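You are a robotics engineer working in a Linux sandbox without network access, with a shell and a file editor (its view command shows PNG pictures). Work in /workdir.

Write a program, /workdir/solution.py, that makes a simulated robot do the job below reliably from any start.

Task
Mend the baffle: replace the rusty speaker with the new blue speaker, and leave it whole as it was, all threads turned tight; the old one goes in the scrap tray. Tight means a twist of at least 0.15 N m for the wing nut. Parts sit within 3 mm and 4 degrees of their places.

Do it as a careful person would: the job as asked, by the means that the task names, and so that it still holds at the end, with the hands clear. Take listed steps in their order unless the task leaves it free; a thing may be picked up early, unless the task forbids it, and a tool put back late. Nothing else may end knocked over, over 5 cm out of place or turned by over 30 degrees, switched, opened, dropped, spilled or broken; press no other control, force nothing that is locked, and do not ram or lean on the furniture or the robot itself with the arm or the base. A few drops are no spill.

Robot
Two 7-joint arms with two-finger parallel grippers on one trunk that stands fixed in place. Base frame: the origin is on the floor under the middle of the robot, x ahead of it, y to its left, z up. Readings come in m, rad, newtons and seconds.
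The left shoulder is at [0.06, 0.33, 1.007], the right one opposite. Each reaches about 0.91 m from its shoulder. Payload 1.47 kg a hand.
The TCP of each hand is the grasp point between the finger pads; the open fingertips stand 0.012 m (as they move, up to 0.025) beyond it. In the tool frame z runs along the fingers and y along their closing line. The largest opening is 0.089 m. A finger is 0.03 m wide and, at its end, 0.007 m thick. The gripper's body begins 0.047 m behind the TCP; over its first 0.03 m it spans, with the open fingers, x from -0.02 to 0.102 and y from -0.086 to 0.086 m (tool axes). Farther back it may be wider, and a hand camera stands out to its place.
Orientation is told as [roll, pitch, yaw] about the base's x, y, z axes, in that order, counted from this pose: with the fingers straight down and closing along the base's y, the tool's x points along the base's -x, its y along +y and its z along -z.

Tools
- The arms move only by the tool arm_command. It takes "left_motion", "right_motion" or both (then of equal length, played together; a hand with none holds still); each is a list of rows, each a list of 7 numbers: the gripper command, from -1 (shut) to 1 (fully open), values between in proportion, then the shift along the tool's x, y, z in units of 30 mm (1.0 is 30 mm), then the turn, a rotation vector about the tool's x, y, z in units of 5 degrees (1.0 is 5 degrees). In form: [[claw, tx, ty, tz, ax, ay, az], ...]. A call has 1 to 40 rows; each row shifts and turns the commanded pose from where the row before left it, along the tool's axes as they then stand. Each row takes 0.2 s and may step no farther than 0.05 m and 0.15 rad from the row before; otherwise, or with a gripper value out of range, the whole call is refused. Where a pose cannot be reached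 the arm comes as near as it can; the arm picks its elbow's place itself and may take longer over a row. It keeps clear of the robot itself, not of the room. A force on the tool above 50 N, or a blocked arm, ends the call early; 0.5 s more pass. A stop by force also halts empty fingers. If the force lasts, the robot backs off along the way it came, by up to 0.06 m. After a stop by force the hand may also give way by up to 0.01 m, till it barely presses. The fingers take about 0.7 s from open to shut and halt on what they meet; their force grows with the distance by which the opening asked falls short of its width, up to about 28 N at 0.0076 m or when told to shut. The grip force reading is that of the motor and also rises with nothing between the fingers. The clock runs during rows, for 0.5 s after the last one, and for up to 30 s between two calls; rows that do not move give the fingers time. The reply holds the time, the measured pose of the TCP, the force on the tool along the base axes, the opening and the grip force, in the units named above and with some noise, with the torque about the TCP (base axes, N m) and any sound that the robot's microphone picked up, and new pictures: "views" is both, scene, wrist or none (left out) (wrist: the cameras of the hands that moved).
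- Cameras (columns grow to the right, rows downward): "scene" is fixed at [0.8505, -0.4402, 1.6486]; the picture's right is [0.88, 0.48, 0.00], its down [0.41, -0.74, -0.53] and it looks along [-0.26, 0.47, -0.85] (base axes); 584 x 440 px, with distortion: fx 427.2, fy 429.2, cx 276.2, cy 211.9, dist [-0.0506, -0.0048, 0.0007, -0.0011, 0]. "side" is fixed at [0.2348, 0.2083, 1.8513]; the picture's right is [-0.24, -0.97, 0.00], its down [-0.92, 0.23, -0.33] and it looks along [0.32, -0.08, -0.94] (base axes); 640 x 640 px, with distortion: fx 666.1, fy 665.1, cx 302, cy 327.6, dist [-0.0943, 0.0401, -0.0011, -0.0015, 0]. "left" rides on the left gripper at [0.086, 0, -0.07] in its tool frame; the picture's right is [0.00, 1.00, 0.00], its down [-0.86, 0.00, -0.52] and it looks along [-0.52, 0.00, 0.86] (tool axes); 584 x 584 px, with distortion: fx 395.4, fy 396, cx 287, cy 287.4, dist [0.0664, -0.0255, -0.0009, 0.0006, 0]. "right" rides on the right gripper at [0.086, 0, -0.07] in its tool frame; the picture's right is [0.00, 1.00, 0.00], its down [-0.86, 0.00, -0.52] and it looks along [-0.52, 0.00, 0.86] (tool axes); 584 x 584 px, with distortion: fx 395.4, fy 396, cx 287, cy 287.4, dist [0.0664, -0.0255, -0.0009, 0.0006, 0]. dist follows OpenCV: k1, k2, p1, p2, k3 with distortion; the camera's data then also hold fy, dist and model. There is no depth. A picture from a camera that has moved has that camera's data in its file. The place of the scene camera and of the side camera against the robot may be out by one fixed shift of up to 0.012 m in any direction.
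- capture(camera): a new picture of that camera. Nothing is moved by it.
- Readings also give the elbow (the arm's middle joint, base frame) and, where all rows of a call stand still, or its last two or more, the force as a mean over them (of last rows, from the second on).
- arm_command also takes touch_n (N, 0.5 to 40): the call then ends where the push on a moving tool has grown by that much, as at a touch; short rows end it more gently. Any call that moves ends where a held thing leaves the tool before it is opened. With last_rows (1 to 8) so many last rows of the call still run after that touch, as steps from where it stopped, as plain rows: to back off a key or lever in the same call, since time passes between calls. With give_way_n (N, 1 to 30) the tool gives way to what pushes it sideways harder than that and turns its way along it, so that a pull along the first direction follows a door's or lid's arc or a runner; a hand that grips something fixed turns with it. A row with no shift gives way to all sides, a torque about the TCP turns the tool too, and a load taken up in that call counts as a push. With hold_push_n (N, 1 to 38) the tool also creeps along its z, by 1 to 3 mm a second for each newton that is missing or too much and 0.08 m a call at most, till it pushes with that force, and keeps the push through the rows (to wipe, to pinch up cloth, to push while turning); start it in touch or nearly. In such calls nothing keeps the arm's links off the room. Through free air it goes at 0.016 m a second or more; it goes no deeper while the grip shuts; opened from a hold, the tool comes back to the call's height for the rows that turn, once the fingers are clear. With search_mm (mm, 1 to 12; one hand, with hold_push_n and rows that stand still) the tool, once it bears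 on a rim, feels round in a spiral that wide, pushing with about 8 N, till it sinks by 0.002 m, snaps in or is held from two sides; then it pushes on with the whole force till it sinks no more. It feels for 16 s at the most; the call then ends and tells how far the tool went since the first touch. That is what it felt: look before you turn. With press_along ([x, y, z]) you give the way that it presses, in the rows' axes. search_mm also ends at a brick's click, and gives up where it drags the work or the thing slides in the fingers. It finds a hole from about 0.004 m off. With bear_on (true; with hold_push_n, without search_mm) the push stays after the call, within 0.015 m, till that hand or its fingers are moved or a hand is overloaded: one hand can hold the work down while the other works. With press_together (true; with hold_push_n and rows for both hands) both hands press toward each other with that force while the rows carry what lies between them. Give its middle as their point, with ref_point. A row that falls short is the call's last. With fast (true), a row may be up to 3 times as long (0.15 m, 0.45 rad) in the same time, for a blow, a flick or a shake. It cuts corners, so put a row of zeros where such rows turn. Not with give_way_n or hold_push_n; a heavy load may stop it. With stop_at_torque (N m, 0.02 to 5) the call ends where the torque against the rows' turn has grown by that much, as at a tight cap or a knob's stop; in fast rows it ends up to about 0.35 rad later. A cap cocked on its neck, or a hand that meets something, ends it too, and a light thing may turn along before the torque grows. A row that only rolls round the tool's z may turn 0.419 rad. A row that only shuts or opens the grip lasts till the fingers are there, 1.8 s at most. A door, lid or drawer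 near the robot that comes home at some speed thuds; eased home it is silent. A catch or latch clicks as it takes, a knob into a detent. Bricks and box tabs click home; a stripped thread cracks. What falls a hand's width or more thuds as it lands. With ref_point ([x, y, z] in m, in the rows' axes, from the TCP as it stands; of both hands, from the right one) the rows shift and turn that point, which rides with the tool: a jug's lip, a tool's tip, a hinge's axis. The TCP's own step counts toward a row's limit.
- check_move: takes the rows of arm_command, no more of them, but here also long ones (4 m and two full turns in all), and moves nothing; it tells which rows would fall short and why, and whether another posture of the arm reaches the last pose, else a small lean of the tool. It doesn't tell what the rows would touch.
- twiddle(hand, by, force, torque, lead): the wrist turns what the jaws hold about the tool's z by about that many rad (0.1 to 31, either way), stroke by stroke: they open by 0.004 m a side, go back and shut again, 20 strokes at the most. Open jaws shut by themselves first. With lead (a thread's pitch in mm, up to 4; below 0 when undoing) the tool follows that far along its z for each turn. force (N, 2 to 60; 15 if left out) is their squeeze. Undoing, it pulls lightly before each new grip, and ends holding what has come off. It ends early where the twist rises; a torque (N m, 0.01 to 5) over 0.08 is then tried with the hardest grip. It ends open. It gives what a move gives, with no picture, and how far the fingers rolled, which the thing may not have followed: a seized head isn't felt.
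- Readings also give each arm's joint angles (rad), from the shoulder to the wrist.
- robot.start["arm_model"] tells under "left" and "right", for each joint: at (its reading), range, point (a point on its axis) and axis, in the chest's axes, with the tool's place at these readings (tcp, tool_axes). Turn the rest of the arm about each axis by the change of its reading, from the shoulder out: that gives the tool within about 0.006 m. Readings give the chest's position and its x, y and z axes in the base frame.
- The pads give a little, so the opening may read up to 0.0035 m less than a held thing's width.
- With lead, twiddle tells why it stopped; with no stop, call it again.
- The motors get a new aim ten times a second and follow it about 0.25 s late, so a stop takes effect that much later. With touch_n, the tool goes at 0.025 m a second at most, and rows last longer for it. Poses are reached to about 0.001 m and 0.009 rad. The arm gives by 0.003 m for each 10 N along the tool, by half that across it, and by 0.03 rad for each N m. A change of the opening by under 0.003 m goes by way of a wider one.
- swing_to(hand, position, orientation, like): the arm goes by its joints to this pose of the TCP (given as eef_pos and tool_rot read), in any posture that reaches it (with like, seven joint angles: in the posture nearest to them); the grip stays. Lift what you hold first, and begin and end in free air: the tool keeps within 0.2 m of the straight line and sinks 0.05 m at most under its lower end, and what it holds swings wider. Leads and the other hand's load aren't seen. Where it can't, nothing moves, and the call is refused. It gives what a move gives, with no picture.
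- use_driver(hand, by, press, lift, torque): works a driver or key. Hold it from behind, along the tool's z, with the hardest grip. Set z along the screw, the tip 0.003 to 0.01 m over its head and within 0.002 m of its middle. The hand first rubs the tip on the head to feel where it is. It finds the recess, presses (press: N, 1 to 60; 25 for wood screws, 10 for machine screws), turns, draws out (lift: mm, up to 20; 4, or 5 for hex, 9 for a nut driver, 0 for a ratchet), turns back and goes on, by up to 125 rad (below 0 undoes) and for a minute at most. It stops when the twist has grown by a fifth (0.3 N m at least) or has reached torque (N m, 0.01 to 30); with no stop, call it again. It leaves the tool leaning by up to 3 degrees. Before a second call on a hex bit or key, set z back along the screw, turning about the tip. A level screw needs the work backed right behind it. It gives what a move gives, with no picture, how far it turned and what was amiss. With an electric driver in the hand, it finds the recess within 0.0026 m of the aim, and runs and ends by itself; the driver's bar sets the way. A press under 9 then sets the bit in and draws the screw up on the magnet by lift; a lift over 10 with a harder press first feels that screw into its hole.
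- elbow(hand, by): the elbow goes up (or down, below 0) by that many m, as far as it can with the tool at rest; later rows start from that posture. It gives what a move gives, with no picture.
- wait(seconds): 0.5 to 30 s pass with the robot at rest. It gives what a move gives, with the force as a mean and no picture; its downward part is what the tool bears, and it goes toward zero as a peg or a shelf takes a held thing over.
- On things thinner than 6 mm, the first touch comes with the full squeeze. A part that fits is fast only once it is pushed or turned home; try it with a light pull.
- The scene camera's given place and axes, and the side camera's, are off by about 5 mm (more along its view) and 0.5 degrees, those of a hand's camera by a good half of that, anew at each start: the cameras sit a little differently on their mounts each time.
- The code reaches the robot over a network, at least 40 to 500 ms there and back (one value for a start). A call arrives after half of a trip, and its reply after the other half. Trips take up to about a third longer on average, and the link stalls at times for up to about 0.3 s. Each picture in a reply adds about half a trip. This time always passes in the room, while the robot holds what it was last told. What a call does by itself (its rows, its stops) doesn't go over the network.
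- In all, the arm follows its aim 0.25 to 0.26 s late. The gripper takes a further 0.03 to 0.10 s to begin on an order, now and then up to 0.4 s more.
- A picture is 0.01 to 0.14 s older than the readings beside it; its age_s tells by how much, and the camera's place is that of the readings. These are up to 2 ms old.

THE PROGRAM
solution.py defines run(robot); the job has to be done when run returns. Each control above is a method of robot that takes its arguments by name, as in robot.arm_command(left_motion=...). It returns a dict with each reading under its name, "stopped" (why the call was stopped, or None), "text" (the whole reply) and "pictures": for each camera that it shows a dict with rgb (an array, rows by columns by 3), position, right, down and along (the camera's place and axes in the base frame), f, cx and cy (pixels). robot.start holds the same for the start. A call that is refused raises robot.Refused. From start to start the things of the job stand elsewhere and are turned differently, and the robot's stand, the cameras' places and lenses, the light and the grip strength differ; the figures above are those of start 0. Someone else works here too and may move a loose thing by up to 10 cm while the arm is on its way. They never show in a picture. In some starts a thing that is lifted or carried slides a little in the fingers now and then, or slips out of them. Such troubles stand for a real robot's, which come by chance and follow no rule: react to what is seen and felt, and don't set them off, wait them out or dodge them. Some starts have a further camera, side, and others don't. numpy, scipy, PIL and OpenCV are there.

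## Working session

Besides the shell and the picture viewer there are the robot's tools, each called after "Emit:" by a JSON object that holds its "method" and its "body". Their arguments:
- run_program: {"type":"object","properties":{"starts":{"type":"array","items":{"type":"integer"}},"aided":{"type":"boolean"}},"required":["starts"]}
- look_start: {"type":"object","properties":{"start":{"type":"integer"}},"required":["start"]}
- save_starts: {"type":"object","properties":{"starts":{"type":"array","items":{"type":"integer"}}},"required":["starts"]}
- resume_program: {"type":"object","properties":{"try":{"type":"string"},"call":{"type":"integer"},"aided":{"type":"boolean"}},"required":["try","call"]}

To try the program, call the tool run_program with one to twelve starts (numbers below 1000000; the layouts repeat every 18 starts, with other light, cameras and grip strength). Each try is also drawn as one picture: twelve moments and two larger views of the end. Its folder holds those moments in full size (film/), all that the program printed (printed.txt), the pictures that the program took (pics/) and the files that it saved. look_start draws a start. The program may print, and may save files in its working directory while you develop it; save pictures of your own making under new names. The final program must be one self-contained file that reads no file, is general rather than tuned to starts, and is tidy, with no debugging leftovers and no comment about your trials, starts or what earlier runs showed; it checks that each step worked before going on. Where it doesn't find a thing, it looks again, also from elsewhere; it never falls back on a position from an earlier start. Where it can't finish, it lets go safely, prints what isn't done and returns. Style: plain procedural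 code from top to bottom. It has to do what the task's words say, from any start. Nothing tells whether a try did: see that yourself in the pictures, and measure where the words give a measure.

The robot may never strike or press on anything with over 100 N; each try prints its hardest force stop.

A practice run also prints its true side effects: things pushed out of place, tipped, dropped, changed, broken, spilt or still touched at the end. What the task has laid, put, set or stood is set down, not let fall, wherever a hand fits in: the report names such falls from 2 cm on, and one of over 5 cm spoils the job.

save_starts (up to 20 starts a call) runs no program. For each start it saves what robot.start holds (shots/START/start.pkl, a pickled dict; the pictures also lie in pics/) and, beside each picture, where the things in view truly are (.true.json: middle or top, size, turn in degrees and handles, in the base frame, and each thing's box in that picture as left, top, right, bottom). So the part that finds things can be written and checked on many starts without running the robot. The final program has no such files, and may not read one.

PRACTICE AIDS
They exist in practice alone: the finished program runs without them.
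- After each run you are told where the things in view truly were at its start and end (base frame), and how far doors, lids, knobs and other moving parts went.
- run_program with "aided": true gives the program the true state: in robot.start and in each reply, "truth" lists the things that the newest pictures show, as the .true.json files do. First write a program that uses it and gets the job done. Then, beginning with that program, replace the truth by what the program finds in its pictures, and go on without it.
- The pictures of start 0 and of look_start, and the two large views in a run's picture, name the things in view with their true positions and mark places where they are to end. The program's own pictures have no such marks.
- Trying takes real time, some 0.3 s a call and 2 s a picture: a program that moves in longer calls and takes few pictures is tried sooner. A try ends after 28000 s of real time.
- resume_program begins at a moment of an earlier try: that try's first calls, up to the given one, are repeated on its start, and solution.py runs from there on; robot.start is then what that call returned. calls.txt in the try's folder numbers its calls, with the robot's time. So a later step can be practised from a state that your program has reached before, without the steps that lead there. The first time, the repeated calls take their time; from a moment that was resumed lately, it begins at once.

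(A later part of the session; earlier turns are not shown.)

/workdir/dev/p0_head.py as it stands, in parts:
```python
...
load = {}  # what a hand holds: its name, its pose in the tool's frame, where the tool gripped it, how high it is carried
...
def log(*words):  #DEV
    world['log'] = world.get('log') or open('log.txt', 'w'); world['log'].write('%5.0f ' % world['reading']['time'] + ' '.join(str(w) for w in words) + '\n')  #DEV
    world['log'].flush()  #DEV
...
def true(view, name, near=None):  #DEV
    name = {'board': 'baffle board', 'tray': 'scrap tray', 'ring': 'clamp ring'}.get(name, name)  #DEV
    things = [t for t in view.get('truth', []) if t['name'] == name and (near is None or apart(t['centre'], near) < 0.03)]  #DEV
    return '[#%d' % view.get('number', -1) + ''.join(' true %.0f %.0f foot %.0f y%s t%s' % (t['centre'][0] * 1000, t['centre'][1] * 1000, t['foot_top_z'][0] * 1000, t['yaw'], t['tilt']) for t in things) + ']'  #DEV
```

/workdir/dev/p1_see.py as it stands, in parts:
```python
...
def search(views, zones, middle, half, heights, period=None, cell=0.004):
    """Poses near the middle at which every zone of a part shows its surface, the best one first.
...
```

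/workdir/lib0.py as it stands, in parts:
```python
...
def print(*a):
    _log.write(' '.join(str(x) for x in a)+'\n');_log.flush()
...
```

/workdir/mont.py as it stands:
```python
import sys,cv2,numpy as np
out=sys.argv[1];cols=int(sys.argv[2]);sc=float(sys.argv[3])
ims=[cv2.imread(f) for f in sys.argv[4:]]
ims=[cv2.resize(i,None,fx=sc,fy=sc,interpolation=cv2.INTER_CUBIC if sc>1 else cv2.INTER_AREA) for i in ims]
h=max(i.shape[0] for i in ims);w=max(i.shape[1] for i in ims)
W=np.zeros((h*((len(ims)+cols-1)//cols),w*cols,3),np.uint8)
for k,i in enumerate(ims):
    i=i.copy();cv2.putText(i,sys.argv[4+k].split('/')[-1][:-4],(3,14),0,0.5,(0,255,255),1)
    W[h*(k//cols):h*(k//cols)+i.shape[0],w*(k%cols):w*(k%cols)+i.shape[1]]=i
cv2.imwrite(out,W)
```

```bash
cd /workdir; grep -v "^ *[0-9]*     \." runs/010_start8/log.txt | cut -c1-170 | awk '/remove_ring/{f=1} f' | head -32; for s in 5 9; do echo == $s; n=$(grep -n "SETBACK the ring" runs/010_start$s/log.txt | head -1 | cut -d: -f1); sed -n "$((n-14)),$((n+22))p" runs/010_start$s/log.txt | cut -c1-260; done
```

```text
  622 ===== remove_ring ()
  628   fit ring (657.2 270.5 770.9 y-14.5 t0.3) agree 0.97 from (657.7 270.7 771.7 y-14.6 t0.0) [#272 true 658 271 foot 772 y-105.0 t0]
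  634   fit blue speaker (676.1 600.7 740.0 y-0.0 t0.1) agree 1.00 from (676.9 600.8 745.0 y0.0 t0.4) [#275 true 676 601 foot 740 y-82.0 t0]
  639 free place (740.1 -5.0 739.7 y-17.2 t0.0) 0.00682196
  647   fit ring (657.9 270.5 771.7 y-14.6 t0.0) agree 0.82 from (657.4 270.4 771.7 y-14.5 t0.0) [#284 true 658 271 foot 772 y-105.0 t0]
  660   fit ring (657.4 270.6 862.6 y-14.3 t1.4) agree 1.00 from (657.9 270.5 864.6 y-14.4 t0.2) [#290 true 658 271 foot 861 y-104.0 t1]
  660   hold changed by [-0.6  0.  -1.9] [-0.1  1.5  0.2]
  666   fit ring (739.4 -4.7 863.9 y-17.1 t0.4) agree 1.00 from (739.2 -4.6 864.6 y-17.1 t0.2) [#293 true 739 -4 foot 864 y-107.0 t1]
  666   hold changed by [ 0.3 -0.1 -0.6] [-0.  -0.2 -0. ]
  672 SETBACK the ring does not reach the table
  692 ===== remove_ring ()
  695   fit ring (657.4 270.3 771.0 y-14.5 t0.3) agree 0.98 from (658.6 270.7 776.9 y-14.5 t0.7) [#302 true 658 271 foot 772 y-105.0 t0]
  701   fit blue speaker (675.9 600.4 740.2 y-0.0 t0.1) agree 1.00 from (676.0 600.6 739.7 y-0.0 t0.0) [#305 true 676 601 foot 740 y-82.0 t0]
  705 free place (740.1 -5.0 739.7 y-17.2 t0.0) 0.00682196
  714   fit ring (658.2 270.2 771.7 y-14.5 t0.0) agree 0.80 from (657.7 270.3 771.7 y-14.4 t0.0) [#314 true 658 271 foot 772 y-105.0 t0]
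  726   fit ring (657.7 270.5 862.6 y-14.4 t1.4) agree 1.00 from (657.7 270.3 863.8 y-14.4 t0.2) [#320 true 658 271 foot 861 y-104.0 t1]
  726   hold changed by [-0.   0.2 -1.2] [0.  1.1 0. ]
  732   fit ring (739.8 -4.7 865.0 y-17.2 t0.2) agree 1.00 from (739.7 -4.3 865.7 y-17.2 t0.3) [#323 true 740 -4 foot 865 y-107.0 t0]
  732   hold changed by [ 0.2 -0.4 -0.7] [-0.2  0.2 -0. ]
  738 SETBACK the ring does not reach the table
  758 ===== remove_ring ()
  761   fit ring (657.9 270.8 770.9 y-14.5 t0.3) agree 0.97 from (658.3 270.6 769.9 y-14.5 t0.9) [#332 true 658 271 foot 772 y-105.0 t0]
  768   fit blue speaker (675.9 600.4 740.1 y-0.0 t0.1) agree 1.00 from (675.7 600.2 739.7 y-0.0 t0.0) [#335 true 676 601 foot 740 y-82.0 t0]
  773 free place (740.1 -5.0 739.7 y-17.2 t0.0) 0.00682196
  782   fit ring (658.7 270.7 771.7 y-14.6 t0.0) agree 0.79 from (658.2 270.8 771.7 y-14.5 t0.0) [#344 true 658 271 foot 772 y-105.0 t0]
  794   fit ring (658.8 271.1 862.6 y-14.4 t1.4) agree 1.00 from (659.2 270.8 864.7 y-14.6 t0.2) [#350 true 659 271 foot 861 y-104.0 t1]
  794   hold changed by [-0.5  0.1 -2. ] [0.1 1.2 0.2]
  800   fit ring (738.9 -5.2 864.3 y-17.4 t0.3) agree 1.00 from (738.6 -5.3 864.9 y-17.4 t0.1) [#353 true 739 -5 foot 865 y-107.0 t0]
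  800   hold changed by [ 0.2  0.2 -0.6] [-0.3  0.2 -0.1]
  807 SETBACK the ring does not reach the table
  827 ===== remove_ring ()
  830   fit ring (657.9 271.1 770.9 y-14.5 t0.3) agree 0.97 from (658.6 271.4 770.0 y-14.5 t1.2) [#362 true 658 271 foot 772 y-105.0 t0]
== 5
  727   fit board (563.3 29.2 740.0 y2.8 t0.0) agree 1.00 from (563.6 29.3 740.0 y2.8 t0.0) [#362 true 563 29 foot 740 y-87.0 t0]
  728     . 363 l 2 (589.4 14.8 964.6 y-30.8 t0.3) miss [-0.1  0.6  0.7] F [-0.5, -0.2, 0.0] T [-0.01, 0.0, 0.03] op 88.8 gf 0 j7 0.11
  729   fit blue speaker (564.1 28.8 764.4 y2.6 t0.2) agree 1.00 from (563.7 29.6 763.9 y2.6 t0.1) [#365 true 563 29 foot 764 y-88.0 t0]
  729   label 0.0 match 0.95
  729 ===== fit_ring ()
  731     . 366 l 2 (588.3 13.4 939.1 y-30.9 t0.2) miss [-0.8 -0.4 -0.9] F [-0.5, 0.9, -0.5] T [-0.01, 0.02, 0.01] op 88.8 gf 0 j7 0.11
  732   fit board (563.5 29.2 740.0 y2.8 t0.0) agree 1.00 from (563.3 29.2 740.0 y2.8 t0.0) [#368 true 563 29 foot 740 y-87.0 t0]
  735     . 369 l 11 (802.6 320.7 934.9 y-0.8 t15.0) miss [-0.5 -0.2  1.6] F [-0.4, -0.5, 0.2] T [0.0, 0.0, -0.02] op 88.8 gf 0 j7 0.05
  736   fit ring (824.8 320.5 739.3 y0.1 t0.1) agree 1.00 from (824.6 320.6 740.0 y0.1 t0.0) [#371 true 824 320 foot 740 y-90.0 t0]
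  740     . 372 l 9 (739.8 320.0 884.4 y90.5 t0.3) miss [ 0.5 -0.4 -0.6] F [0.9, -0.3, 0.0] T [0.01, 0.0, 0.0] op 22.0 gf 0 j7 1.55
  744     . 373 l 13 (739.8 320.6 827.8 y90.0 t0.0) miss [0.5 0.2 0.8] F [-0.1, -0.4, 0.0] T [-0.01, 0.01, 0.0] op 22.0 gf 0 j7 1.55
  745   fit ring (824.7 320.1 740.0 y0.1 t0.0) agree 0.98 from (824.8 320.5 740.0 y0.1 t0.0) [#375 true 824 320 foot 740 y-90.0 t0]
  748     . 376 l 13 (739.8 320.0 772.9 y90.0 t0.0) miss [0.6 0.1 0.9] F [-0.1, -0.1, -0.2] T [-0.03, 0.0, 0.01] op 22.0 gf 0 j7 1.55
  749     . 377 l 1 (739.8 320.0 772.9 y90.0 t0.0) miss [0.4 0.1 0.6] F [0.0, -0.5, 0.5] T [0.03, 0.02, -0.01] op 0.2 gf 23 j7 1.55
  749 SETBACK the ring is not in the fingers
  750     . 378 l 1 (739.8 320.0 772.9 y90.0 t0.0) miss [0.2 0.  0.4] F [0.5, 0.2, 0.5] T [-0.02, 0.0, 0.04] op 17.9 gf 0 j7 1.55
  752     . 379 l 8 (739.4 321.7 884.9 y90.0 t0.0) miss [-0.2  1.7 -0.1] F [0.0, -0.5, 0.6] T [-0.01, -0.02, 0.01] op 17.9 gf 0 j7 1.55
  752 ===== fit_ring ()
  755     . 380 l 10 (590.4 14.0 937.4 y-30.8 t0.1) miss [ 1.1  0.1 -2.6] F [0.1, -0.1, 0.4] T [-0.02, -0.06, 0.0] op 88.5 gf 0 j7 0.11
  756   fit board (563.3 29.5 740.0 y2.8 t0.0) agree 0.99 from (563.6 29.2 740.0 y2.8 t0.0) [#382 true 563 29 foot 740 y-87.0 t0]
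  759     . 383 l 11 (804.1 320.0 933.8 y-0.5 t14.9) miss [ 0.8 -0.4  0.5] F [-0.5, 0.1, 0.4] T [0.0, 0.0, 0.0] op 88.5 gf 0 j7 0.05
  760   fit ring (826.5 331.6 742.8 y2.2 t1.1) agree 0.04 from (824.7 320.1 740.0 y0.1 t0.0) [#385 true 759 341 foot 740 y-89.0 t0]
  760   fit ring (777.8 324.5 737.3 y29.9 t40.5) agree 0.17 from (824.7 320.1 740.0 y0.1 t0.0) [#385 true 759 341 foot 740 y-89.0 t0]
  760   fit ring (759.4 341.0 739.2 y1.1 t0.1) agree 1.00 from (760.7 340.1 740.0 y0.0 t0.0) [#385 true 759 341 foot 740 y-89.0 t0]
  763     . 386 l 3 (765.3 341.7 938.9 y0.8 t7.0) miss [-0.4  0.7  0.3] F [-0.1, 0.7, -0.4] T [0.0, 0.0, 0.02] op 88.5 gf 0 j7 0.04
  764   fit ring (759.4 340.8 739.3 y1.1 t0.0) agree 1.00 from (759.7 340.9 740.0 y0.0 t0.0) [#388 true 759 341 foot 740 y-89.0 t0]
  768     . 389 l 7 (674.1 338.7 884.7 y91.1 t0.2) miss [ 0.  -0.5 -0.3] F [-0.1, 0.1, 0.3] T [-0.01, -0.03, 0.0] op 21.3 gf 0 j7 1.53
  771     . 390 l 13 (673.3 338.8 826.6 y91.0 t0.2) miss [-0.8 -0.4 -0.4] F [0.0, 0.0, -0.2] T [-0.02, 0.04, 0.01] op 21.3 gf 0 j7 1.52
  772   fit ring (759.9 340.0 740.0 y1.2 t0.0) agree 0.98 from (759.6 340.8 740.0 y1.1 t0.0) [#392 true 759 341 foot 740 y-89.0 t0]
  775     . 393 l 12 (673.0 337.6 771.6 y91.5 t0.2) miss [-1.5 -0.7 -0.4] F [0.2, -0.9, 0.6] T [-0.02, 0.0, -0.05] op 21.3 gf 0 j7 1.52
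  776     . 394 l 1 (673.1 337.5 771.7 y91.4 t0.2) miss [-0.8 -0.5 -0.2] F [-0.1, -0.5, 0.6] T [-0.02, 0.01, -0.08] op 2.7 gf 25 j7 1.52
  780     . 395 l 14 (673.9 338.1 796.9 y91.5 t0.5) miss [0.3 0.2 0.1] F [-0.5, 0.2, -1.6] T [0.0, 0.17, -0.02] op 3.1 gf 25 j7 1.52
  782     . 396 l 10 (674.3 337.3 895.7 y91.5 t0.3) miss [ 0.6 -0.6 -1.1] F [-0.2, 0.2, -2.0] T [0.0, 0.18, -0.05] op 3.1 gf 25 j7 1.54
  783   fit ring (760.3 340.2 861.8 y1.5 t1.3) agree 0.92 from (760.9 340.0 863.5 y1.2 t0.4) [#398 true 760 341 foot 860 y-88.0 t1]
  783   hold changed by [-0.6  0.2 -1.7] [-0.1  0.9  0.2]
  789     . 399 l 22 (477.3 25.2 898.1 y92.7 t1.1) miss [0.6 0.6 1. ] F [0.2, -0.1, -2.3] T [0.01, 0.16, -0.04] op 3.1 gf 26 j7 2.27
  790   fit ring (563.7 30.2 865.8 y2.6 t0.5) agree 1.00 from (564.0 29.9 865.9 y2.7 t0.1) [#401 true 563 31 foot 866 y-87.0 t0]
== 9
  715   fit blue speaker (625.9 153.6 765.0 y-1.5 t0.1) agree 1.00 from (625.6 154.2 763.9 y-1.5 t0.1) [#351 true 626 154 foot 764 y-91.0 t0]
  715   label 0.0 match 0.94
  715 ===== fit_ring ()
  716     . 352 l 2 (653.0 145.5 939.7 y-17.3 t0.0) miss [-0.4 -0.1 -0.3] F [-0.2, 0.4, -0.4] T [-0.01, 0.0, 0.04] op 88.3 gf 0 j7 0.02
  718   fit board (624.6 154.6 740.0 y-1.7 t0.0) agree 1.00 from (624.8 154.5 740.0 y-1.7 t0.0) [#354 true 625 155 foot 740 y-92.0 t0]
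  721     . 355 l 12 (575.3 566.4 939.6 y24.7 t0.1) miss [-0.9  0.3 -0.4] F [0.4, 0.4, 0.4] T [-0.05, -0.03, -0.03] op 88.3 gf 0 j7 -0.06
  722   fit ring (549.2 553.6 739.6 y22.7 t0.0) agree 1.00 from (548.9 553.6 740.0 y22.7 t0.0) [#357 true 550 554 foot 740 y-67.0 t0]
  726     . 358 l 6 (470.5 520.1 885.3 y112.8 t0.0) miss [ 0.  -0.5  0.3] F [-0.5, -0.8, -0.4] T [-0.03, 0.0, -0.01] op 21.7 gf 0 j7 1.52
  729     . 359 l 13 (471.0 520.4 827.0 y112.7 t0.1) miss [ 0.5 -0.2 -0. ] F [0.1, -0.3, 0.3] T [0.0, -0.01, 0.03] op 21.7 gf 0 j7 1.46
  730   fit ring (549.9 553.9 740.0 y22.7 t0.0) agree 0.98 from (549.4 553.6 740.0 y22.7 t0.0) [#361 true 550 554 foot 740 y-67.0 t0]
  733     . 362 l 13 (471.3 520.2 772.4 y112.7 t0.1) miss [ 0.3 -0.6  0.4] F [0.1, -0.4, 0.1] T [-0.01, 0.03, 0.0] op 21.7 gf 0 j7 1.40
  734     . 363 l 1 (471.2 520.2 772.5 y112.7 t0.1) miss [ 0.1 -0.4  0.4] F [0.2, 0.7, -0.7] T [-0.17, -0.07, -0.1] op 2.7 gf 26 j7 1.40
  738     . 364 l 14 (471.1 520.9 796.9 y112.7 t0.1) miss [-0.1  0.4 -0.4] F [-0.4, 0.2, -2.0] T [-0.05, 0.15, 0.0] op 3.4 gf 26 j7 1.43
  740     . 365 l 10 (471.4 521.0 857.0 y112.7 t0.3) miss [  0.3   0.4 -40.1] F [0.9, 0.4, -0.6] T [0.02, 0.01, -0.01] op 0.0 gf 22 j7 1.49 stopped in row 7 (left hand): the held thing left the tool; the commanded pose is now the measured one
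  740 SETBACK the ring is not in the fingers
  741     . 366 l 1 (470.8 520.9 855.9 y112.7 t0.2) miss [-0.6 -0.1 -1.1] F [0.0, 0.8, -0.8] T [-0.01, 0.02, -0.03] op 18.0 gf 0 j7 1.49
  742     . 367 l 3 (470.5 520.9 884.5 y112.7 t0.3) miss [-0.7 -0.1 -0.5] F [-1.0, 0.8, 0.2] T [0.0, 0.01, -0.02] op 18.0 gf 0 j7 1.51
  742 ===== fit_ring ()
  745     . 368 l 12 (652.8 145.1 939.5 y-17.2 t0.0) miss [-0.5 -0.6 -0.5] F [0.2, -0.5, -0.1] T [0.0, -0.01, 0.01] op 88.8 gf 0 j7 0.03
  746   fit board (624.5 154.6 740.0 y-1.7 t0.0) agree 1.00 from (624.6 154.6 740.0 y-1.6 t0.0) [#370 true 625 155 foot 740 y-92.0 t0]
  750     . 371 l 12 (576.9 568.0 1025.0 y24.7 t0.0) miss [-0.6  0.7  0.1] F [-0.3, 0.2, 0.0] T [-0.01, 0.0, 0.0] op 88.8 gf 0 j7 -0.05
  751   fit ring (551.2 555.2 788.8 y15.8 t26.5) agree 0.28 from (550.2 554.8 824.9 y22.7 t0.3) [#373 true 547 553 foot 740 y-67.0 t0]
  751   fit ring (549.8 561.7 790.4 y22.5 t29.7) agree 0.29 from (550.2 554.8 824.9 y22.7 t0.3) [#373 true 547 553 foot 740 y-67.0 t0]
  751   fit ring (545.5 553.0 739.9 y22.6 t0.2) agree 1.00 from (546.2 550.8 740.0 y20.0 t0.0) [#373 true 547 553 foot 740 y-67.0 t0]
  754     . 374 l 6 (465.9 518.7 884.3 y112.8 t0.1) miss [-0.7 -1.4 -0.7] F [-0.7, 0.0, 0.5] T [0.03, 0.0, -0.03] op 22.4 gf 0 j7 1.52
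  757     . 375 l 13 (466.1 520.1 827.2 y112.7 t0.1) miss [-0.5 -0.   0.2] F [-0.5, -0.4, -0.7] T [-0.02, 0.01, -0.01] op 22.4 gf 0 j7 1.47
  758   fit ring (546.5 553.2 740.0 y22.7 t0.0) agree 0.95 from (545.5 553.0 740.0 y22.6 t0.0) [#377 true 547 553 foot 740 y-67.0 t0]
  762     . 378 l 13 (467.7 520.2 770.9 y112.7 t0.1) miss [ 0.1 -0.1 -1.1] F [0.5, -0.6, 0.2] T [0.02, 0.0, 0.0] op 22.4 gf 0 j7 1.41
  763     . 379 l 1 (467.6 520.2 772.1 y112.7 t0.1) miss [-0.  -0.1  0.5] F [0.2, 0.9, 2.4] T [0.28, 0.16, 0.1] op 2.9 gf 25 j7 1.41
  766     . 380 l 14 (467.7 520.2 796.1 y112.7 t0.0) miss [ 0.1 -0.  -0.7] F [0.5, 0.0, -2.1] T [-0.09, 0.16, -0.01] op 3.3 gf 25 j7 1.44
  769     . 381 l 10 (466.9 520.2 896.6 y112.7 t0.0) miss [-0.8 -0.   0.1] F [0.4, -0.3, -2.6] T [-0.08, 0.16, 0.02] op 3.3 gf 25 j7 1.52
  770   fit ring (545.8 553.2 862.1 y22.9 t0.8) agree 1.00 from (545.8 553.4 864.3 y22.7 t0.1) [#383 true 546 553 foot 860 y-67.0 t1]
  770   hold changed by [-0.  -0.2 -2.2] [0.1 0.8 0.2]
  775     . 384 l 22 (538.2 157.4 897.4 y88.1 t1.1) miss [-0.4 -0.2 -0.7] F [0.0, 0.0, -2.1] T [0.02, 0.14, -0.01] op 3.3 gf 25 j7 1.90
  776   fit ring (623.8 154.5 858.6 y-1.8 t1.8) agree 0.98 from (624.5 154.3 864.7 y-1.7 t0.1) [#386 true 624 155 foot 856 y-92.0 t2]
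  776   hold changed by [-0.7  0.2 -6.2] [-0.   1.9 -0.1]
  780     . 387 l 14 (538.4 157.9 832.9 y88.2 t2.6) miss [ 0.4  0.6 -0.6] F [0.1, -0.9, -2.0] T [0.02, 0.17, 0.0] op 3.3 gf 25 j7 1.92
```

```bash
cd /workdir; python - <<'E'
import re,glob
for s in (2,4,5,6,7,9,11,12,13,14,15):
    L=open(f'runs/010_start{s}/log.txt').read().splitlines()
    out={}
    cur=None
    for l in L:
        m=re.search(r'===== seat_nut \(\((.*?)\), ([\d.]+)',l)
        if m: cur=(m.group(1),m.group(2))
        elif '=====' in l: cur=None
        if cur and 'turned' in l: out.setdefault(cur[0],[]).append(l.split('turned')[1].split()[0])
    print(s,out)
E
grep -h "gf 2[0-9]" runs/010_start{4,6,8,12,15}/log.txt | awk '$1<80' | cut -c1-230
```

```text
2 {'-1, -1': ['7.24', '0.46', '0.04'], '1, 1': ['5.60', '0.83', '0.33'], '-1, 1': ['6.89', '0.99', '0.09'], '1, -1': ['6.13', '0.71', '0.09']}
4 {'-1, -1': ['7.11', '0.51', '0.14'], '1, 1': ['5.56', '1.15', '0.42', '0.04'], '-1, 1': ['6.79', '0.85', '0.16'], '1, -1': ['5.95', '0.71', '0.20']}
5 {'-1, -1': ['6.99', '0.43', '0.07'], '1, 1': ['5.18', '1.21', '0.43', '0.10'], '-1, 1': ['6.44', '1.05', '0.07'], '1, -1': ['5.71', '0.90', '0.15']}
6 {'-1, -1': ['7.31', '0.34', '0.12'], '1, 1': ['5.78', '1.08', '0.42', '0.06'], '-1, 1': ['6.86', '1.09', '0.11'], '1, -1': ['6.27', '0.91', '0.16']}
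7 {'-1, -1': ['7.19', '0.44', '0.17'], '1, 1': ['5.78', '1.07', '0.46', '0.06'], '-1, 1': ['4.09', '1.10', '0.10'], '1, -1': ['6.27', '0.86', '0.08']}
9 {'-1, -1': ['7.18', '0.62', '0.13'], '1, 1': ['5.69', '1.12', '0.36'], '-1, 1': ['6.96', '1.00', '0.13'], '1, -1': ['9.64', '0.69', '0.08']}
11 {'-1, -1': ['6.93', '0.35', '0.05'], '1, 1': ['5.45', '1.25', '0.57', '0.04'], '-1, 1': ['6.73', '1.06', '0.05'], '1, -1': ['5.80', '0.91', '0.23']}
12 {'-1, -1': ['6.80', '0.38', '0.16'], '1, 1': ['4.94', '1.26', '0.25'], '-1, 1': ['6.39', '0.96', '0.08'], '1, -1': ['5.74', '0.89', '0.15']}
13 {'-1, -1': ['6.87', '0.43', '0.08'], '1, 1': ['5.33', '1.05', '0.43', '0.05'], '-1, 1': ['6.82', '1.06', '0.11'], '1, -1': ['6.15', '0.66', '0.14']}
14 {'-1, -1': ['7.43', '0.60', '0.14'], '1, 1': ['5.91', '1.09', '0.31'], '-1, 1': ['3.98', '1.15', '0.14'], '1, -1': ['6.57', '0.74', '0.14']}
15 {'-1, -1': ['6.94', '0.66', '0.10'], '1, 1': ['2.87', '1.15', '0.48', '0.04'], '-1, 1': ['4.00', '1.28', '0.04'], '1, -1': ['6.26', '1.03', '0.11']}
   38     . 20 l 1 (638.5 89.2 839.1 y-22.7 t0.1) miss [-0.1  0.1  0.1] F [0.3, 0.4, 0.3] T [-0.37, 0.21, -0.32] op 51.8 gf 27 j7 0.10
   40     . 21 l 11 (606.2 103.5 839.3 y-22.7 t0.5) miss [ 2.7 -0.9  0.2] F [4.5, -1.1, -0.1] T [-0.33, 0.13, -0.23] op 51.8 gf 26 j7 0.10
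   40     . 20 l 1 (708.7 103.2 840.2 y-19.2 t0.0) miss [-0.3 -0.7  0.8] F [0.6, -0.5, -0.5] T [-0.1, -0.05, 0.02] op 52.1 gf 26 j7 0.07
   46     . 21 l 24 (625.5 127.5 840.5 y-19.1 t0.5) miss [ 2.6 -0.7  0.3] F [5.8, -1.2, -1.6] T [-0.49, 0.01, -0.31] op 52.1 gf 26 j7 0.11
   39     . 20 l 1 (687.0 272.1 840.6 y-5.3 t0.4) miss [0.1 2.  1.3] F [-0.9, 3.3, 1.7] T [0.38, -0.01, 0.38] op 51.4 gf 26 j7 0.04
   42     . 21 l 9 (659.7 270.6 840.8 y-5.4 t0.7) miss [ 2.2 -1.2  0.2] F [6.0, 0.4, 0.4] T [0.37, -0.17, 0.32] op 51.4 gf 26 j7 0.04
   41     . 20 l 1 (642.2 56.5 839.7 y-25.1 t0.2) miss [0.8 1.2 0.7] F [1.2, 3.6, 0.7] T [0.47, -0.22, 0.11] op 51.7 gf 28 j7 0.11
   45     . 21 l 17 (588.9 83.1 839.5 y-25.4 t1.0) miss [ 1.8 -3.4 -0.2] F [6.9, -1.7, 1.3] T [-0.54, 0.01, -0.13] op 51.7 gf 27 j7 0.12
   65     . 34 l 1 (588.9 83.1 838.0 y-25.2 t0.1) miss [-0.1  0.8 -0.6] F [0.4, 0.4, -0.1] T [0.43, -0.14, 0.11] op 51.8 gf 28 j7 0.11
   67     . 35 l 4 (581.3 85.1 838.1 y-24.8 t0.2) miss [2.  2.1 0.1] F [5.4, -0.4, 0.0] T [0.45, -0.25, 0.02] op 51.8 gf 28 j7 0.12
   39     . 20 l 1 (718.4 126.1 839.1 y-17.1 t0.2) miss [ 0.2 -0.9  0.2] F [0.1, -0.1, -0.8] T [0.08, -0.13, 0.07] op 51.9 gf 28 j7 0.07
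   44     . 21 l 20 (645.4 142.3 839.1 y-17.1 t0.6) miss [1.5 1.1 0. ] F [5.4, -1.6, 0.4] T [0.17, -0.21, -0.03] op 51.9 gf 28 j7 0.11
```

```bash
cd /workdir; python - <<'E'
import json,glob
for s in range(18):
    T={}
    for f in glob.glob(f'shots/{s}/pics/*.true.json'):
        d=json.load(open(f))
        for t in (d if isinstance(d,list) else d.get('things',d)):
            T[t['name']]=t
    b=T.get('baffle board');l=T.get('leaflet')
    print(s,b and b['centre'][:2],l and (l['centre'],l.get('size'),l.get('yaw')), [k for k in T if k not in ('baffle board','leaflet','wing nut','clamp ring','rusty speaker','blue speaker','scrap tray','scrap')])
E
python mont.py /tmp/m.png 6 1.6 runs/010_start{2,4,5,6,7,8,9,11,12,13,14,15}/free.png; grep -h "free place" runs/010_start{2,4,5,6,7,8,9,11,12,13,14,15}/log.txt | awk '!a[$4 $5]++'
```

```text
0 [0.621, 0.197] None []
1 [0.694, 0.059] None []
2 [0.657, 0.214] None []
3 [0.724, 0.149] None []
4 [0.638, 0.089] None []
5 [0.587, 0.008] None []
6 [0.706, 0.104] None []
7 [0.54, 0.155] ([0.827, 0.155, 0.873], [0.42, 0.193, 0.265], -89.0) []
8 [0.685, 0.272] None []
9 [0.626, 0.154] None []
10 [0.513, 0.144] None []
11 [0.615, 0.06] None []
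12 [0.643, 0.056] None []
13 [0.526, 0.119] ([0.815, 0.266, 0.873], [0.42, 0.193, 0.265], -90.0) []
14 [0.568, 0.23] None []
15 [0.723, 0.125] None []
16 [0.693, 0.122] None []
17 [0.669, 0.058] None []
  611 free place (550.0 680.3 739.8 y34.4 t0.0) 0.039594777
  630 free place (549.9 535.0 739.8 y22.9 t0.0) 0.009022433
  587 free place (825.0 320.1 740.0 y0.0 t0.0) 0.0045255115
  663 free place (639.9 654.8 739.9 y28.6 t0.0) 0.058114894
  582 free place (439.8 434.8 740.0 y11.5 t0.0) 0.004819729
  639 free place (740.1 -5.0 739.7 y-17.2 t0.0) 0.00682196
  572 free place (549.9 555.0 740.0 y22.9 t0.0) 0.00856387
  588 free place (800.1 350.0 739.8 y0.0 t0.0) 0.004438437
  701 free place (549.7 505.0 739.9 y17.2 t0.0) 0.009293069
  571 free place (615.1 564.9 740.0 y22.9 t0.0) 0.0092135
  642 free place (795.0 485.1 740.0 y11.5 t0.0) 0.0044015455
  647 free place (640.1 564.8 740.1 y22.9 t0.0) 0.013853201
```

View /tmp/m.png

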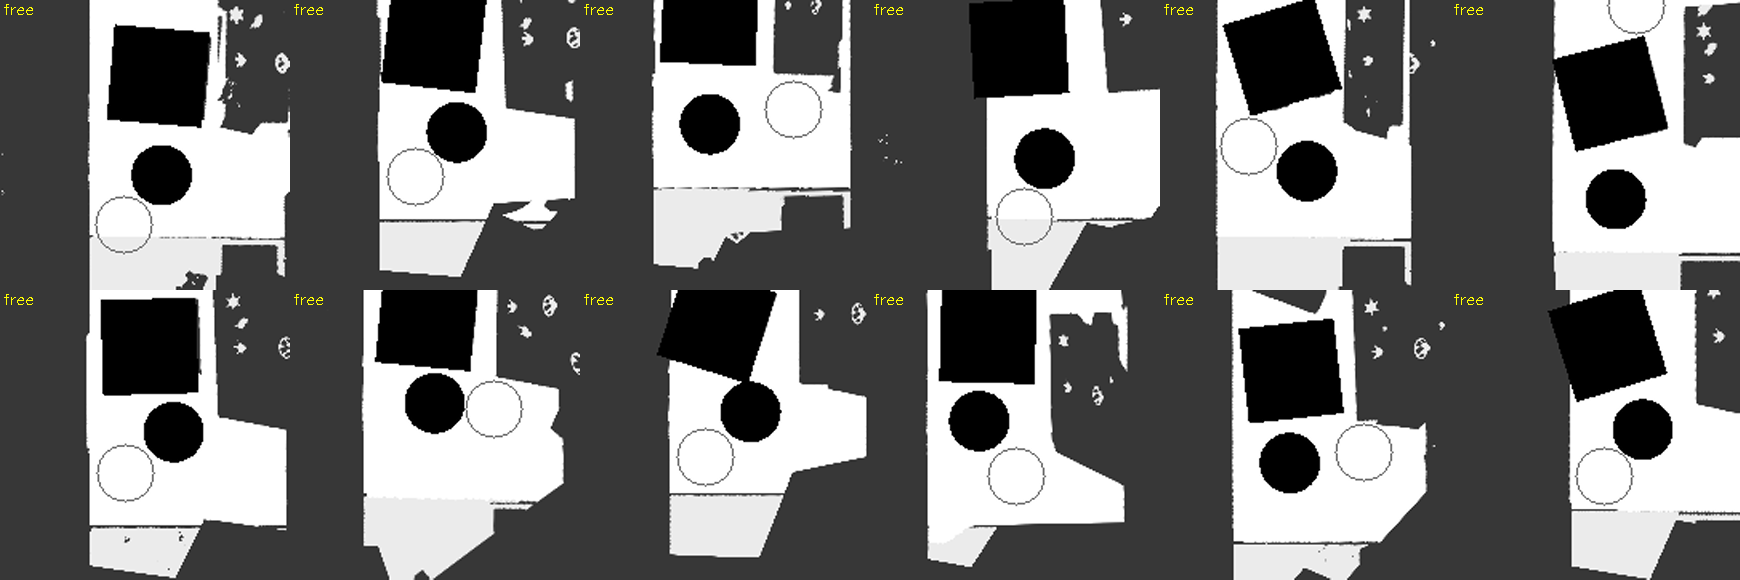

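```bash
cd /workdir; grep -l "left the tool" runs/*/printed.txt runs/*/log.txt; grep -h -B4 "left the tool" runs/00[2-7]*/printed.txt | cut -c1-260 | head -40; echo; for s in 2 4 5 6 7 8 9 11 12 13 14 15; do echo -n "$s: "; grep -h "hold changed" runs/010_start$s/log.txt | sed 's/.*by //' | tr -d '[]' | awk '{printf "%.1f/%.1f ", sqrt($1*$1+$2*$2+$3*$3), sqrt($4*$4+$5*$5+$6*$6)}'; echo; done;  for s in 2 4 5 6 7 9 11 12 13 14 15; do echo -n "$s: "; grep -h " gap " runs/010_start$s/log.txt | awk '{printf "%s %s; ", $2,$4}'; echo -n "searches:"; grep -c "since the first touch" runs/010_start$s/log.txt;  done
```

```text
runs/006_start0/log.txt
runs/006_start9/log.txt
runs/007_start0/log.txt
runs/007_start9/log.txt
runs/010_start9/log.txt

2: 1.6/0.8 0.7/0.4 1.4/0.2 0.6/0.0 0.3/0.2 0.6/0.1 2.2/1.0 0.7/0.3 0.7/0.6 0.4/0.7 
4: 1.9/1.2 0.6/0.5 0.4/0.4 0.5/0.1 1.6/0.2 0.1/0.1 2.0/0.9 0.5/0.3 0.5/0.2 0.7/0.3 
5: 2.7/1.4 0.5/0.1 0.6/0.4 0.3/0.0 0.1/0.2 1.0/0.0 1.8/0.9 0.3/0.5 1.1/0.6 0.4/0.3 
6: 1.7/1.0 0.6/0.2 0.6/0.2 0.4/0.1 1.4/0.1 0.7/0.0 2.4/1.0 0.5/0.5 0.2/0.2 0.2/0.2 
7: 2.3/1.5 0.4/0.3 1.2/0.4 0.4/0.1 0.2/0.2 0.7/0.1 2.5/1.1 0.7/0.2 0.4/0.1 0.7/0.4 
8: 2.0/1.5 0.7/0.2 1.2/1.1 0.8/0.3 2.1/1.2 0.7/0.4 1.9/1.1 1.2/0.7 1.7/1.0 0.7/0.2 2.3/1.5 0.2/0.1 2.8/1.6 0.4/0.2 
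9: 2.9/1.5 0.8/1.0 1.0/0.1 0.2/0.1 0.4/0.0 1.0/0.2 2.2/0.8 6.2/1.9 2.8/2.3 0.7/1.6 
11: 2.0/1.3 0.9/1.0 1.3/0.3 0.5/0.0 0.3/0.2 0.7/0.1 1.9/1.4 0.5/0.2 0.9/0.4 1.3/0.8 1.5/0.9 0.2/0.1 
12: 2.8/2.1 0.5/1.2 0.4/0.3 0.6/0.1 0.6/0.2 0.7/0.1 2.3/1.0 2.0/0.9 0.2/0.2 0.5/0.4 
13: 2.0/1.3 0.8/0.6 0.2/0.4 0.4/0.1 0.7/0.2 0.6/0.1 0.4/0.6 0.2/0.1 0.5/1.0 2.1/1.6 1.0/0.4 0.7/0.4 
14: 1.9/1.3 0.4/0.6 1.6/0.4 0.5/0.1 1.7/0.2 5.2/0.1 2.1/0.3 1.6/1.6 0.8/0.2 1.8/0.8 
15: 1.0/1.0 1.0/0.3 0.7/0.4 0.6/0.1 2.2/0.1 0.3/0.0 2.9/1.0 1.0/0.5 0.2/0.7 0.8/0.2 
2: speaker 0.3; ring 1.1; nut -0.7; nut -0.9; nut -0.3; nut -0.5; searches:4
4: speaker -0.2; ring 0.1; nut -0.6; nut -0.5; nut -0.3; nut 1.6; searches:0
5: speaker -0.1; ring -0.9; nut -0.7; nut -0.6; nut -0.5; nut -0.4; searches:2
6: speaker 2.4; ring -0.0; nut -0.6; nut -0.2; nut -0.5; nut -0.3; searches:0
7: speaker 0.5; ring 0.2; nut -0.4; nut -0.6; nut -0.6; nut -0.2; searches:1
9: speaker -0.1; ring 2.9; nut -0.3; nut -0.6; nut -0.4; nut -0.5; searches:0
11: speaker 0.6; ring 2.9; ring 0.0; nut -1.8; nut -0.3; nut -0.5; nut -0.6; searches:0
12: speaker 2.0; ring 1.5; nut -0.6; nut -0.7; nut -0.8; nut -1.1; searches:5
13: speaker -0.5; speaker -0.1; ring 1.1; nut -0.9; nut -0.4; nut -0.7; nut -0.6; searches:5
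14: speaker -0.4; ring -0.4; nut -0.0; nut -0.6; nut -0.4; nut -0.8; searches:1
15: speaker -0.1; ring -0.4; nut -0.8; nut -0.8; nut -0.5; nut -0.6; searches:1
```

```bash
cd /workdir; for r in 006_start0 006_start9 007_start0 007_start9; do echo == $r; grep -B6 -A2 "left the tool" runs/$r/log.txt | cut -c1-250 | head -24; done; grep -v "^ *[0-9]*     \." runs/010_start13/log.txt | cut -c1-170 | awk '/fit_new_speaker/{f=1} /fit_ring/{f=0} f'; grep -v "^ *[0-9]*     \." runs/010_start14/log.txt | cut -c1-170 | awk '/fit_new_speaker/{f=1} /fit_ring/{f=0} f'; grep -v "^ *[0-9]*     \." runs/010_start11/log.txt | cut -c1-170 | awk '/fit_ring/{f=1} /start_nut/{f=0} f'
```

```text
== 006_start0
swing t2 p 569.5 280.1 899.7 yaw 1.34 F 1.1 -0.8 -0.7 T 0.01 -0.01 -0.01 op 88.8 gf 0
 t3 p 568.5 281.0 829.3 yaw 1.34 F 0.1 0.2 0.4 T 0.00 0.00 0.01 op 33.8 gf 0
 t4 p 570.0 280.2 808.3 yaw 1.34 F -0.4 -0.2 -0.9 T 0.02 0.02 0.03 op 33.8 gf 0
grip t5 p 568.7 280.4 808.3 yaw 1.34 F 0.6 -0.6 0.2 T -0.01 0.01 0.01 op 8.2 gf 0
turn t14 p 569.1 279.2 808.8 yaw 1.34 F 2.0 -1.3 -1.3 T -0.02 -0.06 -0.05 op 4.7 gf 10
turn t21 p 569.2 280.2 810.0 yaw 1.34 F 2.8 1.3 -1.2 T 0.01 -0.04 0.00 op 9.3 gf 2
turn t26 p 569.2 279.1 809.8 yaw 2.48 F -0.1 -1.4 0.2 T 0.04 0.01 -0.03 op 8.0 gf 0 stopped in row 20 (left hand): the held thing left the tool; the commanded pose is now the measured one
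== 006_start9
 t3 p 558.5 226.0 828.9 yaw 1.54 F -0.1 0.5 0.3 T 0.01 -0.01 -0.02 op 34.2 gf 0
 t4 p 559.1 225.8 807.9 yaw 1.54 F 0.1 -1.1 1.1 T 0.05 0.01 -0.02 op 34.2 gf 0
grip t5 p 558.8 225.9 807.6 yaw 1.54 F -0.4 0.0 0.0 T 0.02 0.00 0.01 op 8.4 gf 0
turn t13 p 558.2 226.2 809.0 yaw 1.54 F 2.7 1.1 0.3 T 0.04 -0.02 -0.02 op 9.1 gf 1
turn t22 p 558.4 225.6 809.5 yaw 1.53 F 2.0 -0.2 1.0 T -0.01 -0.02 -0.01 op 8.6 gf 1
turn t30 p 558.1 225.8 810.4 yaw 1.54 F -0.5 0.2 1.4 T 0.03 0.03 -0.05 op 8.6 gf 0
turn t39 p 558.1 226.2 812.6 yaw 1.53 F 0.5 -0.8 0.7 T 0.03 0.00 0.03 op 8.6 gf 0 stopped in row 32 (left hand): the held thing left the tool; the commanded pose is now the measured one
== 007_start0
go t426 p 621.2 195.7 899.4 yaw 2.91 F 0.3 0.0 -0.2 T -0.01 0.04 -0.04 op 88.7 gf 0
go t427 p 621.1 196.7 838.7 yaw 2.91 F 0.7 0.2 1.0 T -0.01 -0.01 -0.01 op 88.7 gf 0
grip t429 p 621.0 196.7 838.5 yaw 2.91 F 0.7 0.3 -0.3 T -0.16 0.04 0.06 op 51.9 gf 28
lift t432 p 621.6 195.9 859.8 yaw 2.91 F -0.4 0.0 -5.6 T 0.01 -0.01 0.02 op 51.9 gf 27
go t433 p 620.5 196.6 932.0 yaw 2.91 F -0.1 -0.8 -1.0 T -0.03 -0.01 -0.01 op 50.9 gf 1
     rusty speaker [0.616, 0.198, 0.808] -106.0 3 [0.763, 0.854]
go t434 p 619.6 201.6 930.8 yaw 2.91 F 0.2 1.0 -0.2 T -0.16 0.04 0.02 op 0.2 gf 20 stopped in row 2 (left hand): the held thing left the tool; the commanded pose is now the measured one
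go t439 p 621.4 711.6 838.4 yaw 2.90 F -0.4 0.2 0.4 T -0.01 -0.01 -0.01 op 0.2 gf 20
down t444 p 618.5 713.2 798.6 yaw 2.91 F -0.5 -1.0 0.0 T -0.01 0.04 -0.01 op 0.2 gf 20
== 007_start9
half t126 p 696.9 222.0 808.7 yaw 1.54 F 0.0 0.0 0.6 T -0.02 -0.04 0.00 op 8.2 gf 0
half t132 p 696.7 222.4 809.0 yaw 1.53 F -0.3 0.1 -0.2 T -0.05 -0.02 0.00 op 8.2 gf 0
half t136 p 696.8 222.1 809.5 yaw 1.54 F -0.1 -0.5 0.2 T 0.04 -0.01 0.03 op 8.2 gf 0
half t142 p 697.3 221.7 810.0 yaw 1.53 F 0.0 0.2 -0.6 T 0.01 0.00 -0.04 op 8.8 gf 0
half t147 p 696.9 222.0 809.9 yaw 1.53 F 0.1 0.1 0.5 T 0.00 0.02 0.01 op 8.8 gf 0
half t152 p 696.8 221.7 810.8 yaw 1.53 F -0.3 0.0 0.6 T 0.03 0.00 0.03 op 4.9 gf 10
half t153 p 696.7 221.3 811.9 yaw 2.50 F 0.4 -1.1 0.0 T 0.07 0.01 0.00 op 8.0 gf 0 stopped in row 4 (left hand): the held thing left the tool; the commanded pose is now the measured one
go t154 p 697.4 222.3 812.2 yaw 2.51 F 0.4 -0.1 0.5 T -0.01 0.03 0.00 op 35.7 gf 0
go t156 p 697.3 222.2 812.4 yaw 1.54 F 0.2 -0.2 0.1 T 0.00 -0.01 -0.01 op 35.7 gf 0
  657 ===== fit_new_speaker ()
  660   fit board (527.1 118.9 740.0 y1.5 t0.0) agree 1.00 from (526.9 118.8 740.0 y1.5 t0.0) [#317 true 526 119 foot 740 y-88.0 t0]
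  664   fit blue speaker (499.4 387.2 740.5 y0.0 t0.1) agree 1.00 from (499.2 387.3 740.0 y0.0 t0.0) [#320 true 498 387 foot 740 y-24.0 t0]
  664   label 65.0 match 0.92
  669   fit blue speaker (499.1 387.3 740.0 y65.0 t0.0) agree 0.94 from (499.0 387.2 740.0 y65.0 t0.0) [#324 true 498 387 foot 740 y-24.0 t0]
  680   fit blue speaker (498.3 388.0 799.2 y65.0 t0.2) agree 0.89 from (498.9 387.4 799.2 y65.0 t0.0) [#330 true 498 388 foot 799 y-24.0 t0]
  680   hold changed by [ 0.2  0.7 -0. ] [-0.2 -0.1 -0. ]
  685   fit blue speaker (528.8 120.8 799.7 y1.7 t0.2) agree 0.89 from (528.8 120.2 799.6 y1.7 t0.1) [#333 true 528 120 foot 799 y-88.0 t0]
  685   hold changed by [0.  0.6 0.1] [ 0.1 -0.1  0. ]
  685   label 0.0 match 0.94
  698   speaker gap -0.5
  700 ===== fit_new_speaker ()
  703   fit board (525.1 118.8 740.0 y1.4 t0.0) agree 1.00 from (527.1 118.9 740.0 y1.5 t0.0) [#341 true 524 119 foot 740 y-89.0 t0]
  706   fit blue speaker (525.8 119.8 764.6 y4.4 t0.2) agree 1.00 from (525.0 120.6 763.5 y4.4 t0.3) [#344 true 525 120 foot 764 y-84.0 t0]
  706   label 2.0 match 0.96
  709   fit blue speaker (525.0 120.3 764.0 y6.4 t0.0) agree 0.94 from (525.3 120.1 764.0 y6.4 t0.0) [#347 true 525 120 foot 764 y-84.0 t0]
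  719   fit blue speaker (524.2 121.1 799.4 y6.4 t0.6) agree 0.90 from (523.8 121.2 799.6 y6.4 t0.1) [#353 true 523 121 foot 799 y-84.0 t0]
  719   hold changed by [ 0.3 -0.2 -0.2] [-0.4 -0.5 -0. ]
  721   fit blue speaker (525.3 118.4 800.5 y1.6 t0.1) agree 0.89 from (525.2 118.5 800.3 y1.6 t0.1) [#356 true 525 118 foot 800 y-89.0 t0]
  721   hold changed by [ 0.1 -0.1  0.2] [0.  0.1 0. ]
  721   label 0.0 match 0.91
  727   speaker gap -0.1
  728 ===== fit_new_speaker ()
  731   fit board (525.1 118.9 740.0 y1.3 t0.0) agree 1.00 from (525.1 118.8 740.0 y1.4 t0.0) [#363 true 524 119 foot 740 y-89.0 t0]
  734   fit blue speaker (526.7 118.6 764.7 y1.3 t0.2) agree 1.00 from (525.8 119.0 763.9 y1.3 t0.1) [#366 true 525 119 foot 764 y-89.0 t0]
  734   label 0.0 match 0.96
  740 ===== fit_new_speaker ()
  746   fit board (567.5 230.5 740.0 y-6.3 t0.0) agree 0.99 from (567.5 230.8 740.0 y-6.3 t0.0) [#317 true 568 230 foot 740 y-96.0 t0]
  750   fit blue speaker (563.5 518.2 740.8 y0.0 t0.2) agree 1.00 from (563.3 518.2 740.0 y0.0 t0.0) [#320 true 563 518 foot 740 y-113.0 t0]
  750   label -23.0 match 0.94
  756   fit blue speaker (562.9 518.0 740.0 y-23.0 t0.0) agree 0.94 from (563.1 517.9 740.0 y-23.0 t0.0) [#324 true 563 518 foot 740 y-113.0 t0]
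  768   fit blue speaker (561.7 518.8 797.6 y-23.1 t0.3) agree 0.90 from (562.4 517.3 797.7 y-23.1 t0.0) [#330 true 562 519 foot 798 y-113.0 t0]
  768   hold changed by [-1.2  1.2 -0.1] [ 0.2 -0.1 -0. ]
  775   fit blue speaker (567.0 230.9 794.1 y-6.7 t0.2) agree 0.62 from (567.0 231.1 799.3 y-6.7 t0.3) [#333 true 567 231 foot 794 y-98.0 t0]
  775   fit blue speaker (567.0 231.0 794.2 y-6.7 t0.3) agree 0.90 from (567.0 231.1 799.3 y-6.7 t0.3) [#333 true 567 231 foot 794 y-98.0 t0]
  775   hold changed by [ 0.1 -0.1 -5.2] [-0.1  0.1 -0. ]
  775   label -1.0 match 0.84
  780   speaker gap -0.4
  782 ===== fit_new_speaker ()
  786   fit board (567.3 230.9 740.0 y-6.3 t0.0) agree 0.98 from (567.5 230.5 740.0 y-6.3 t0.0) [#340 true 568 230 foot 740 y-96.0 t0]
  790   fit blue speaker (569.1 231.3 764.9 y-6.3 t0.1) agree 1.00 from (568.4 231.4 763.6 y-6.3 t0.2) [#343 true 569 231 foot 764 y-97.0 t0]
  790   label 0.0 match 0.96
  729 ===== fit_ring ()
  732   fit board (586.4 69.2 739.8 y5.5 t0.0) agree 0.99 from (586.3 69.0 739.8 y5.6 t0.0) [#368 true 586 69 foot 740 y-84.0 t0]
  736   fit ring (800.2 351.0 739.8 y-0.0 t0.1) agree 1.00 from (800.2 350.9 739.8 y-0.0 t0.0) [#371 true 801 350 foot 740 y-90.0 t0]
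  744   fit ring (800.8 350.5 739.8 y-0.0 t0.0) agree 0.89 from (800.2 351.0 739.8 y-0.0 t0.0) [#375 true 801 350 foot 740 y-90.0 t0]
  756   fit ring (800.6 349.8 861.1 y-0.3 t1.4) agree 0.95 from (800.7 349.8 863.0 y-0.1 t0.1) [#381 true 801 350 foot 860 y-90.0 t1]
  756   hold changed by [-0.1  0.  -1.9] [ 0.1  1.4 -0.1]
  762   fit ring (586.7 69.7 865.8 y5.4 t0.0) agree 1.00 from (586.8 69.2 865.8 y5.4 t0.2) [#384 true 586 70 foot 865 y-85.0 t0]
  762   hold changed by [-0.1  0.5  0. ] [0.2 0.  0.1]
  767   fit ring (587.2 67.9 795.5 y5.2 t0.4) agree 0.89 from (587.0 68.3 796.3 y5.4 t0.0) [#387 true 587 68 foot 796 y-85.0 t0]
  767   hold changed by [ 0.2 -0.4 -0.8] [-0.2  0.3 -0.2]
  773   fit ring (586.8 69.5 776.3 y5.5 t0.8) agree 0.93 from (587.0 69.6 774.9 y5.5 t0.2) [#391 true 587 69 foot 775 y-84.0 t0]
  773   hold changed by [-0.2 -0.1  1.3] [-0.5 -0.6 -0. ]
  773   ring gap 2.9 (0.5 0.2 4.5 y-0.0 t0.8)
  776   fit ring (586.3 69.4 795.5 y5.6 t0.7) agree 0.91 from (586.0 69.5 797.0 y5.6 t0.2) [#394 true 586 69 foot 796 y-84.0 t1]
  776   hold changed by [ 0.2 -0.1 -1.5] [ 0.4  0.8 -0. ]
  783   fit ring (587.0 69.1 772.1 y5.6 t0.3) agree 0.86 from (586.8 69.2 772.0 y5.6 t0.1) [#398 true 587 69 foot 772 y-84.0 t1]
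  783   hold changed by [ 0.2 -0.1  0. ] [0.1 0.1 0. ]
  783   ring gap 0.0 (0.6 -0.2 0.3 y0.1 t0.3)
  785 ===== fit_ring ()
  790   fit board (586.4 69.2 739.8 y5.5 t0.0) agree 0.99 from (586.4 69.2 739.8 y5.6 t0.0) [#403 true 586 69 foot 740 y-84.0 t0]
  792   fit ring (586.1 69.8 771.0 y5.7 t0.2) agree 0.98 from (587.0 69.1 772.1 y5.6 t0.3) [#406 true 587 69 foot 772 y-84.0 t0]
```

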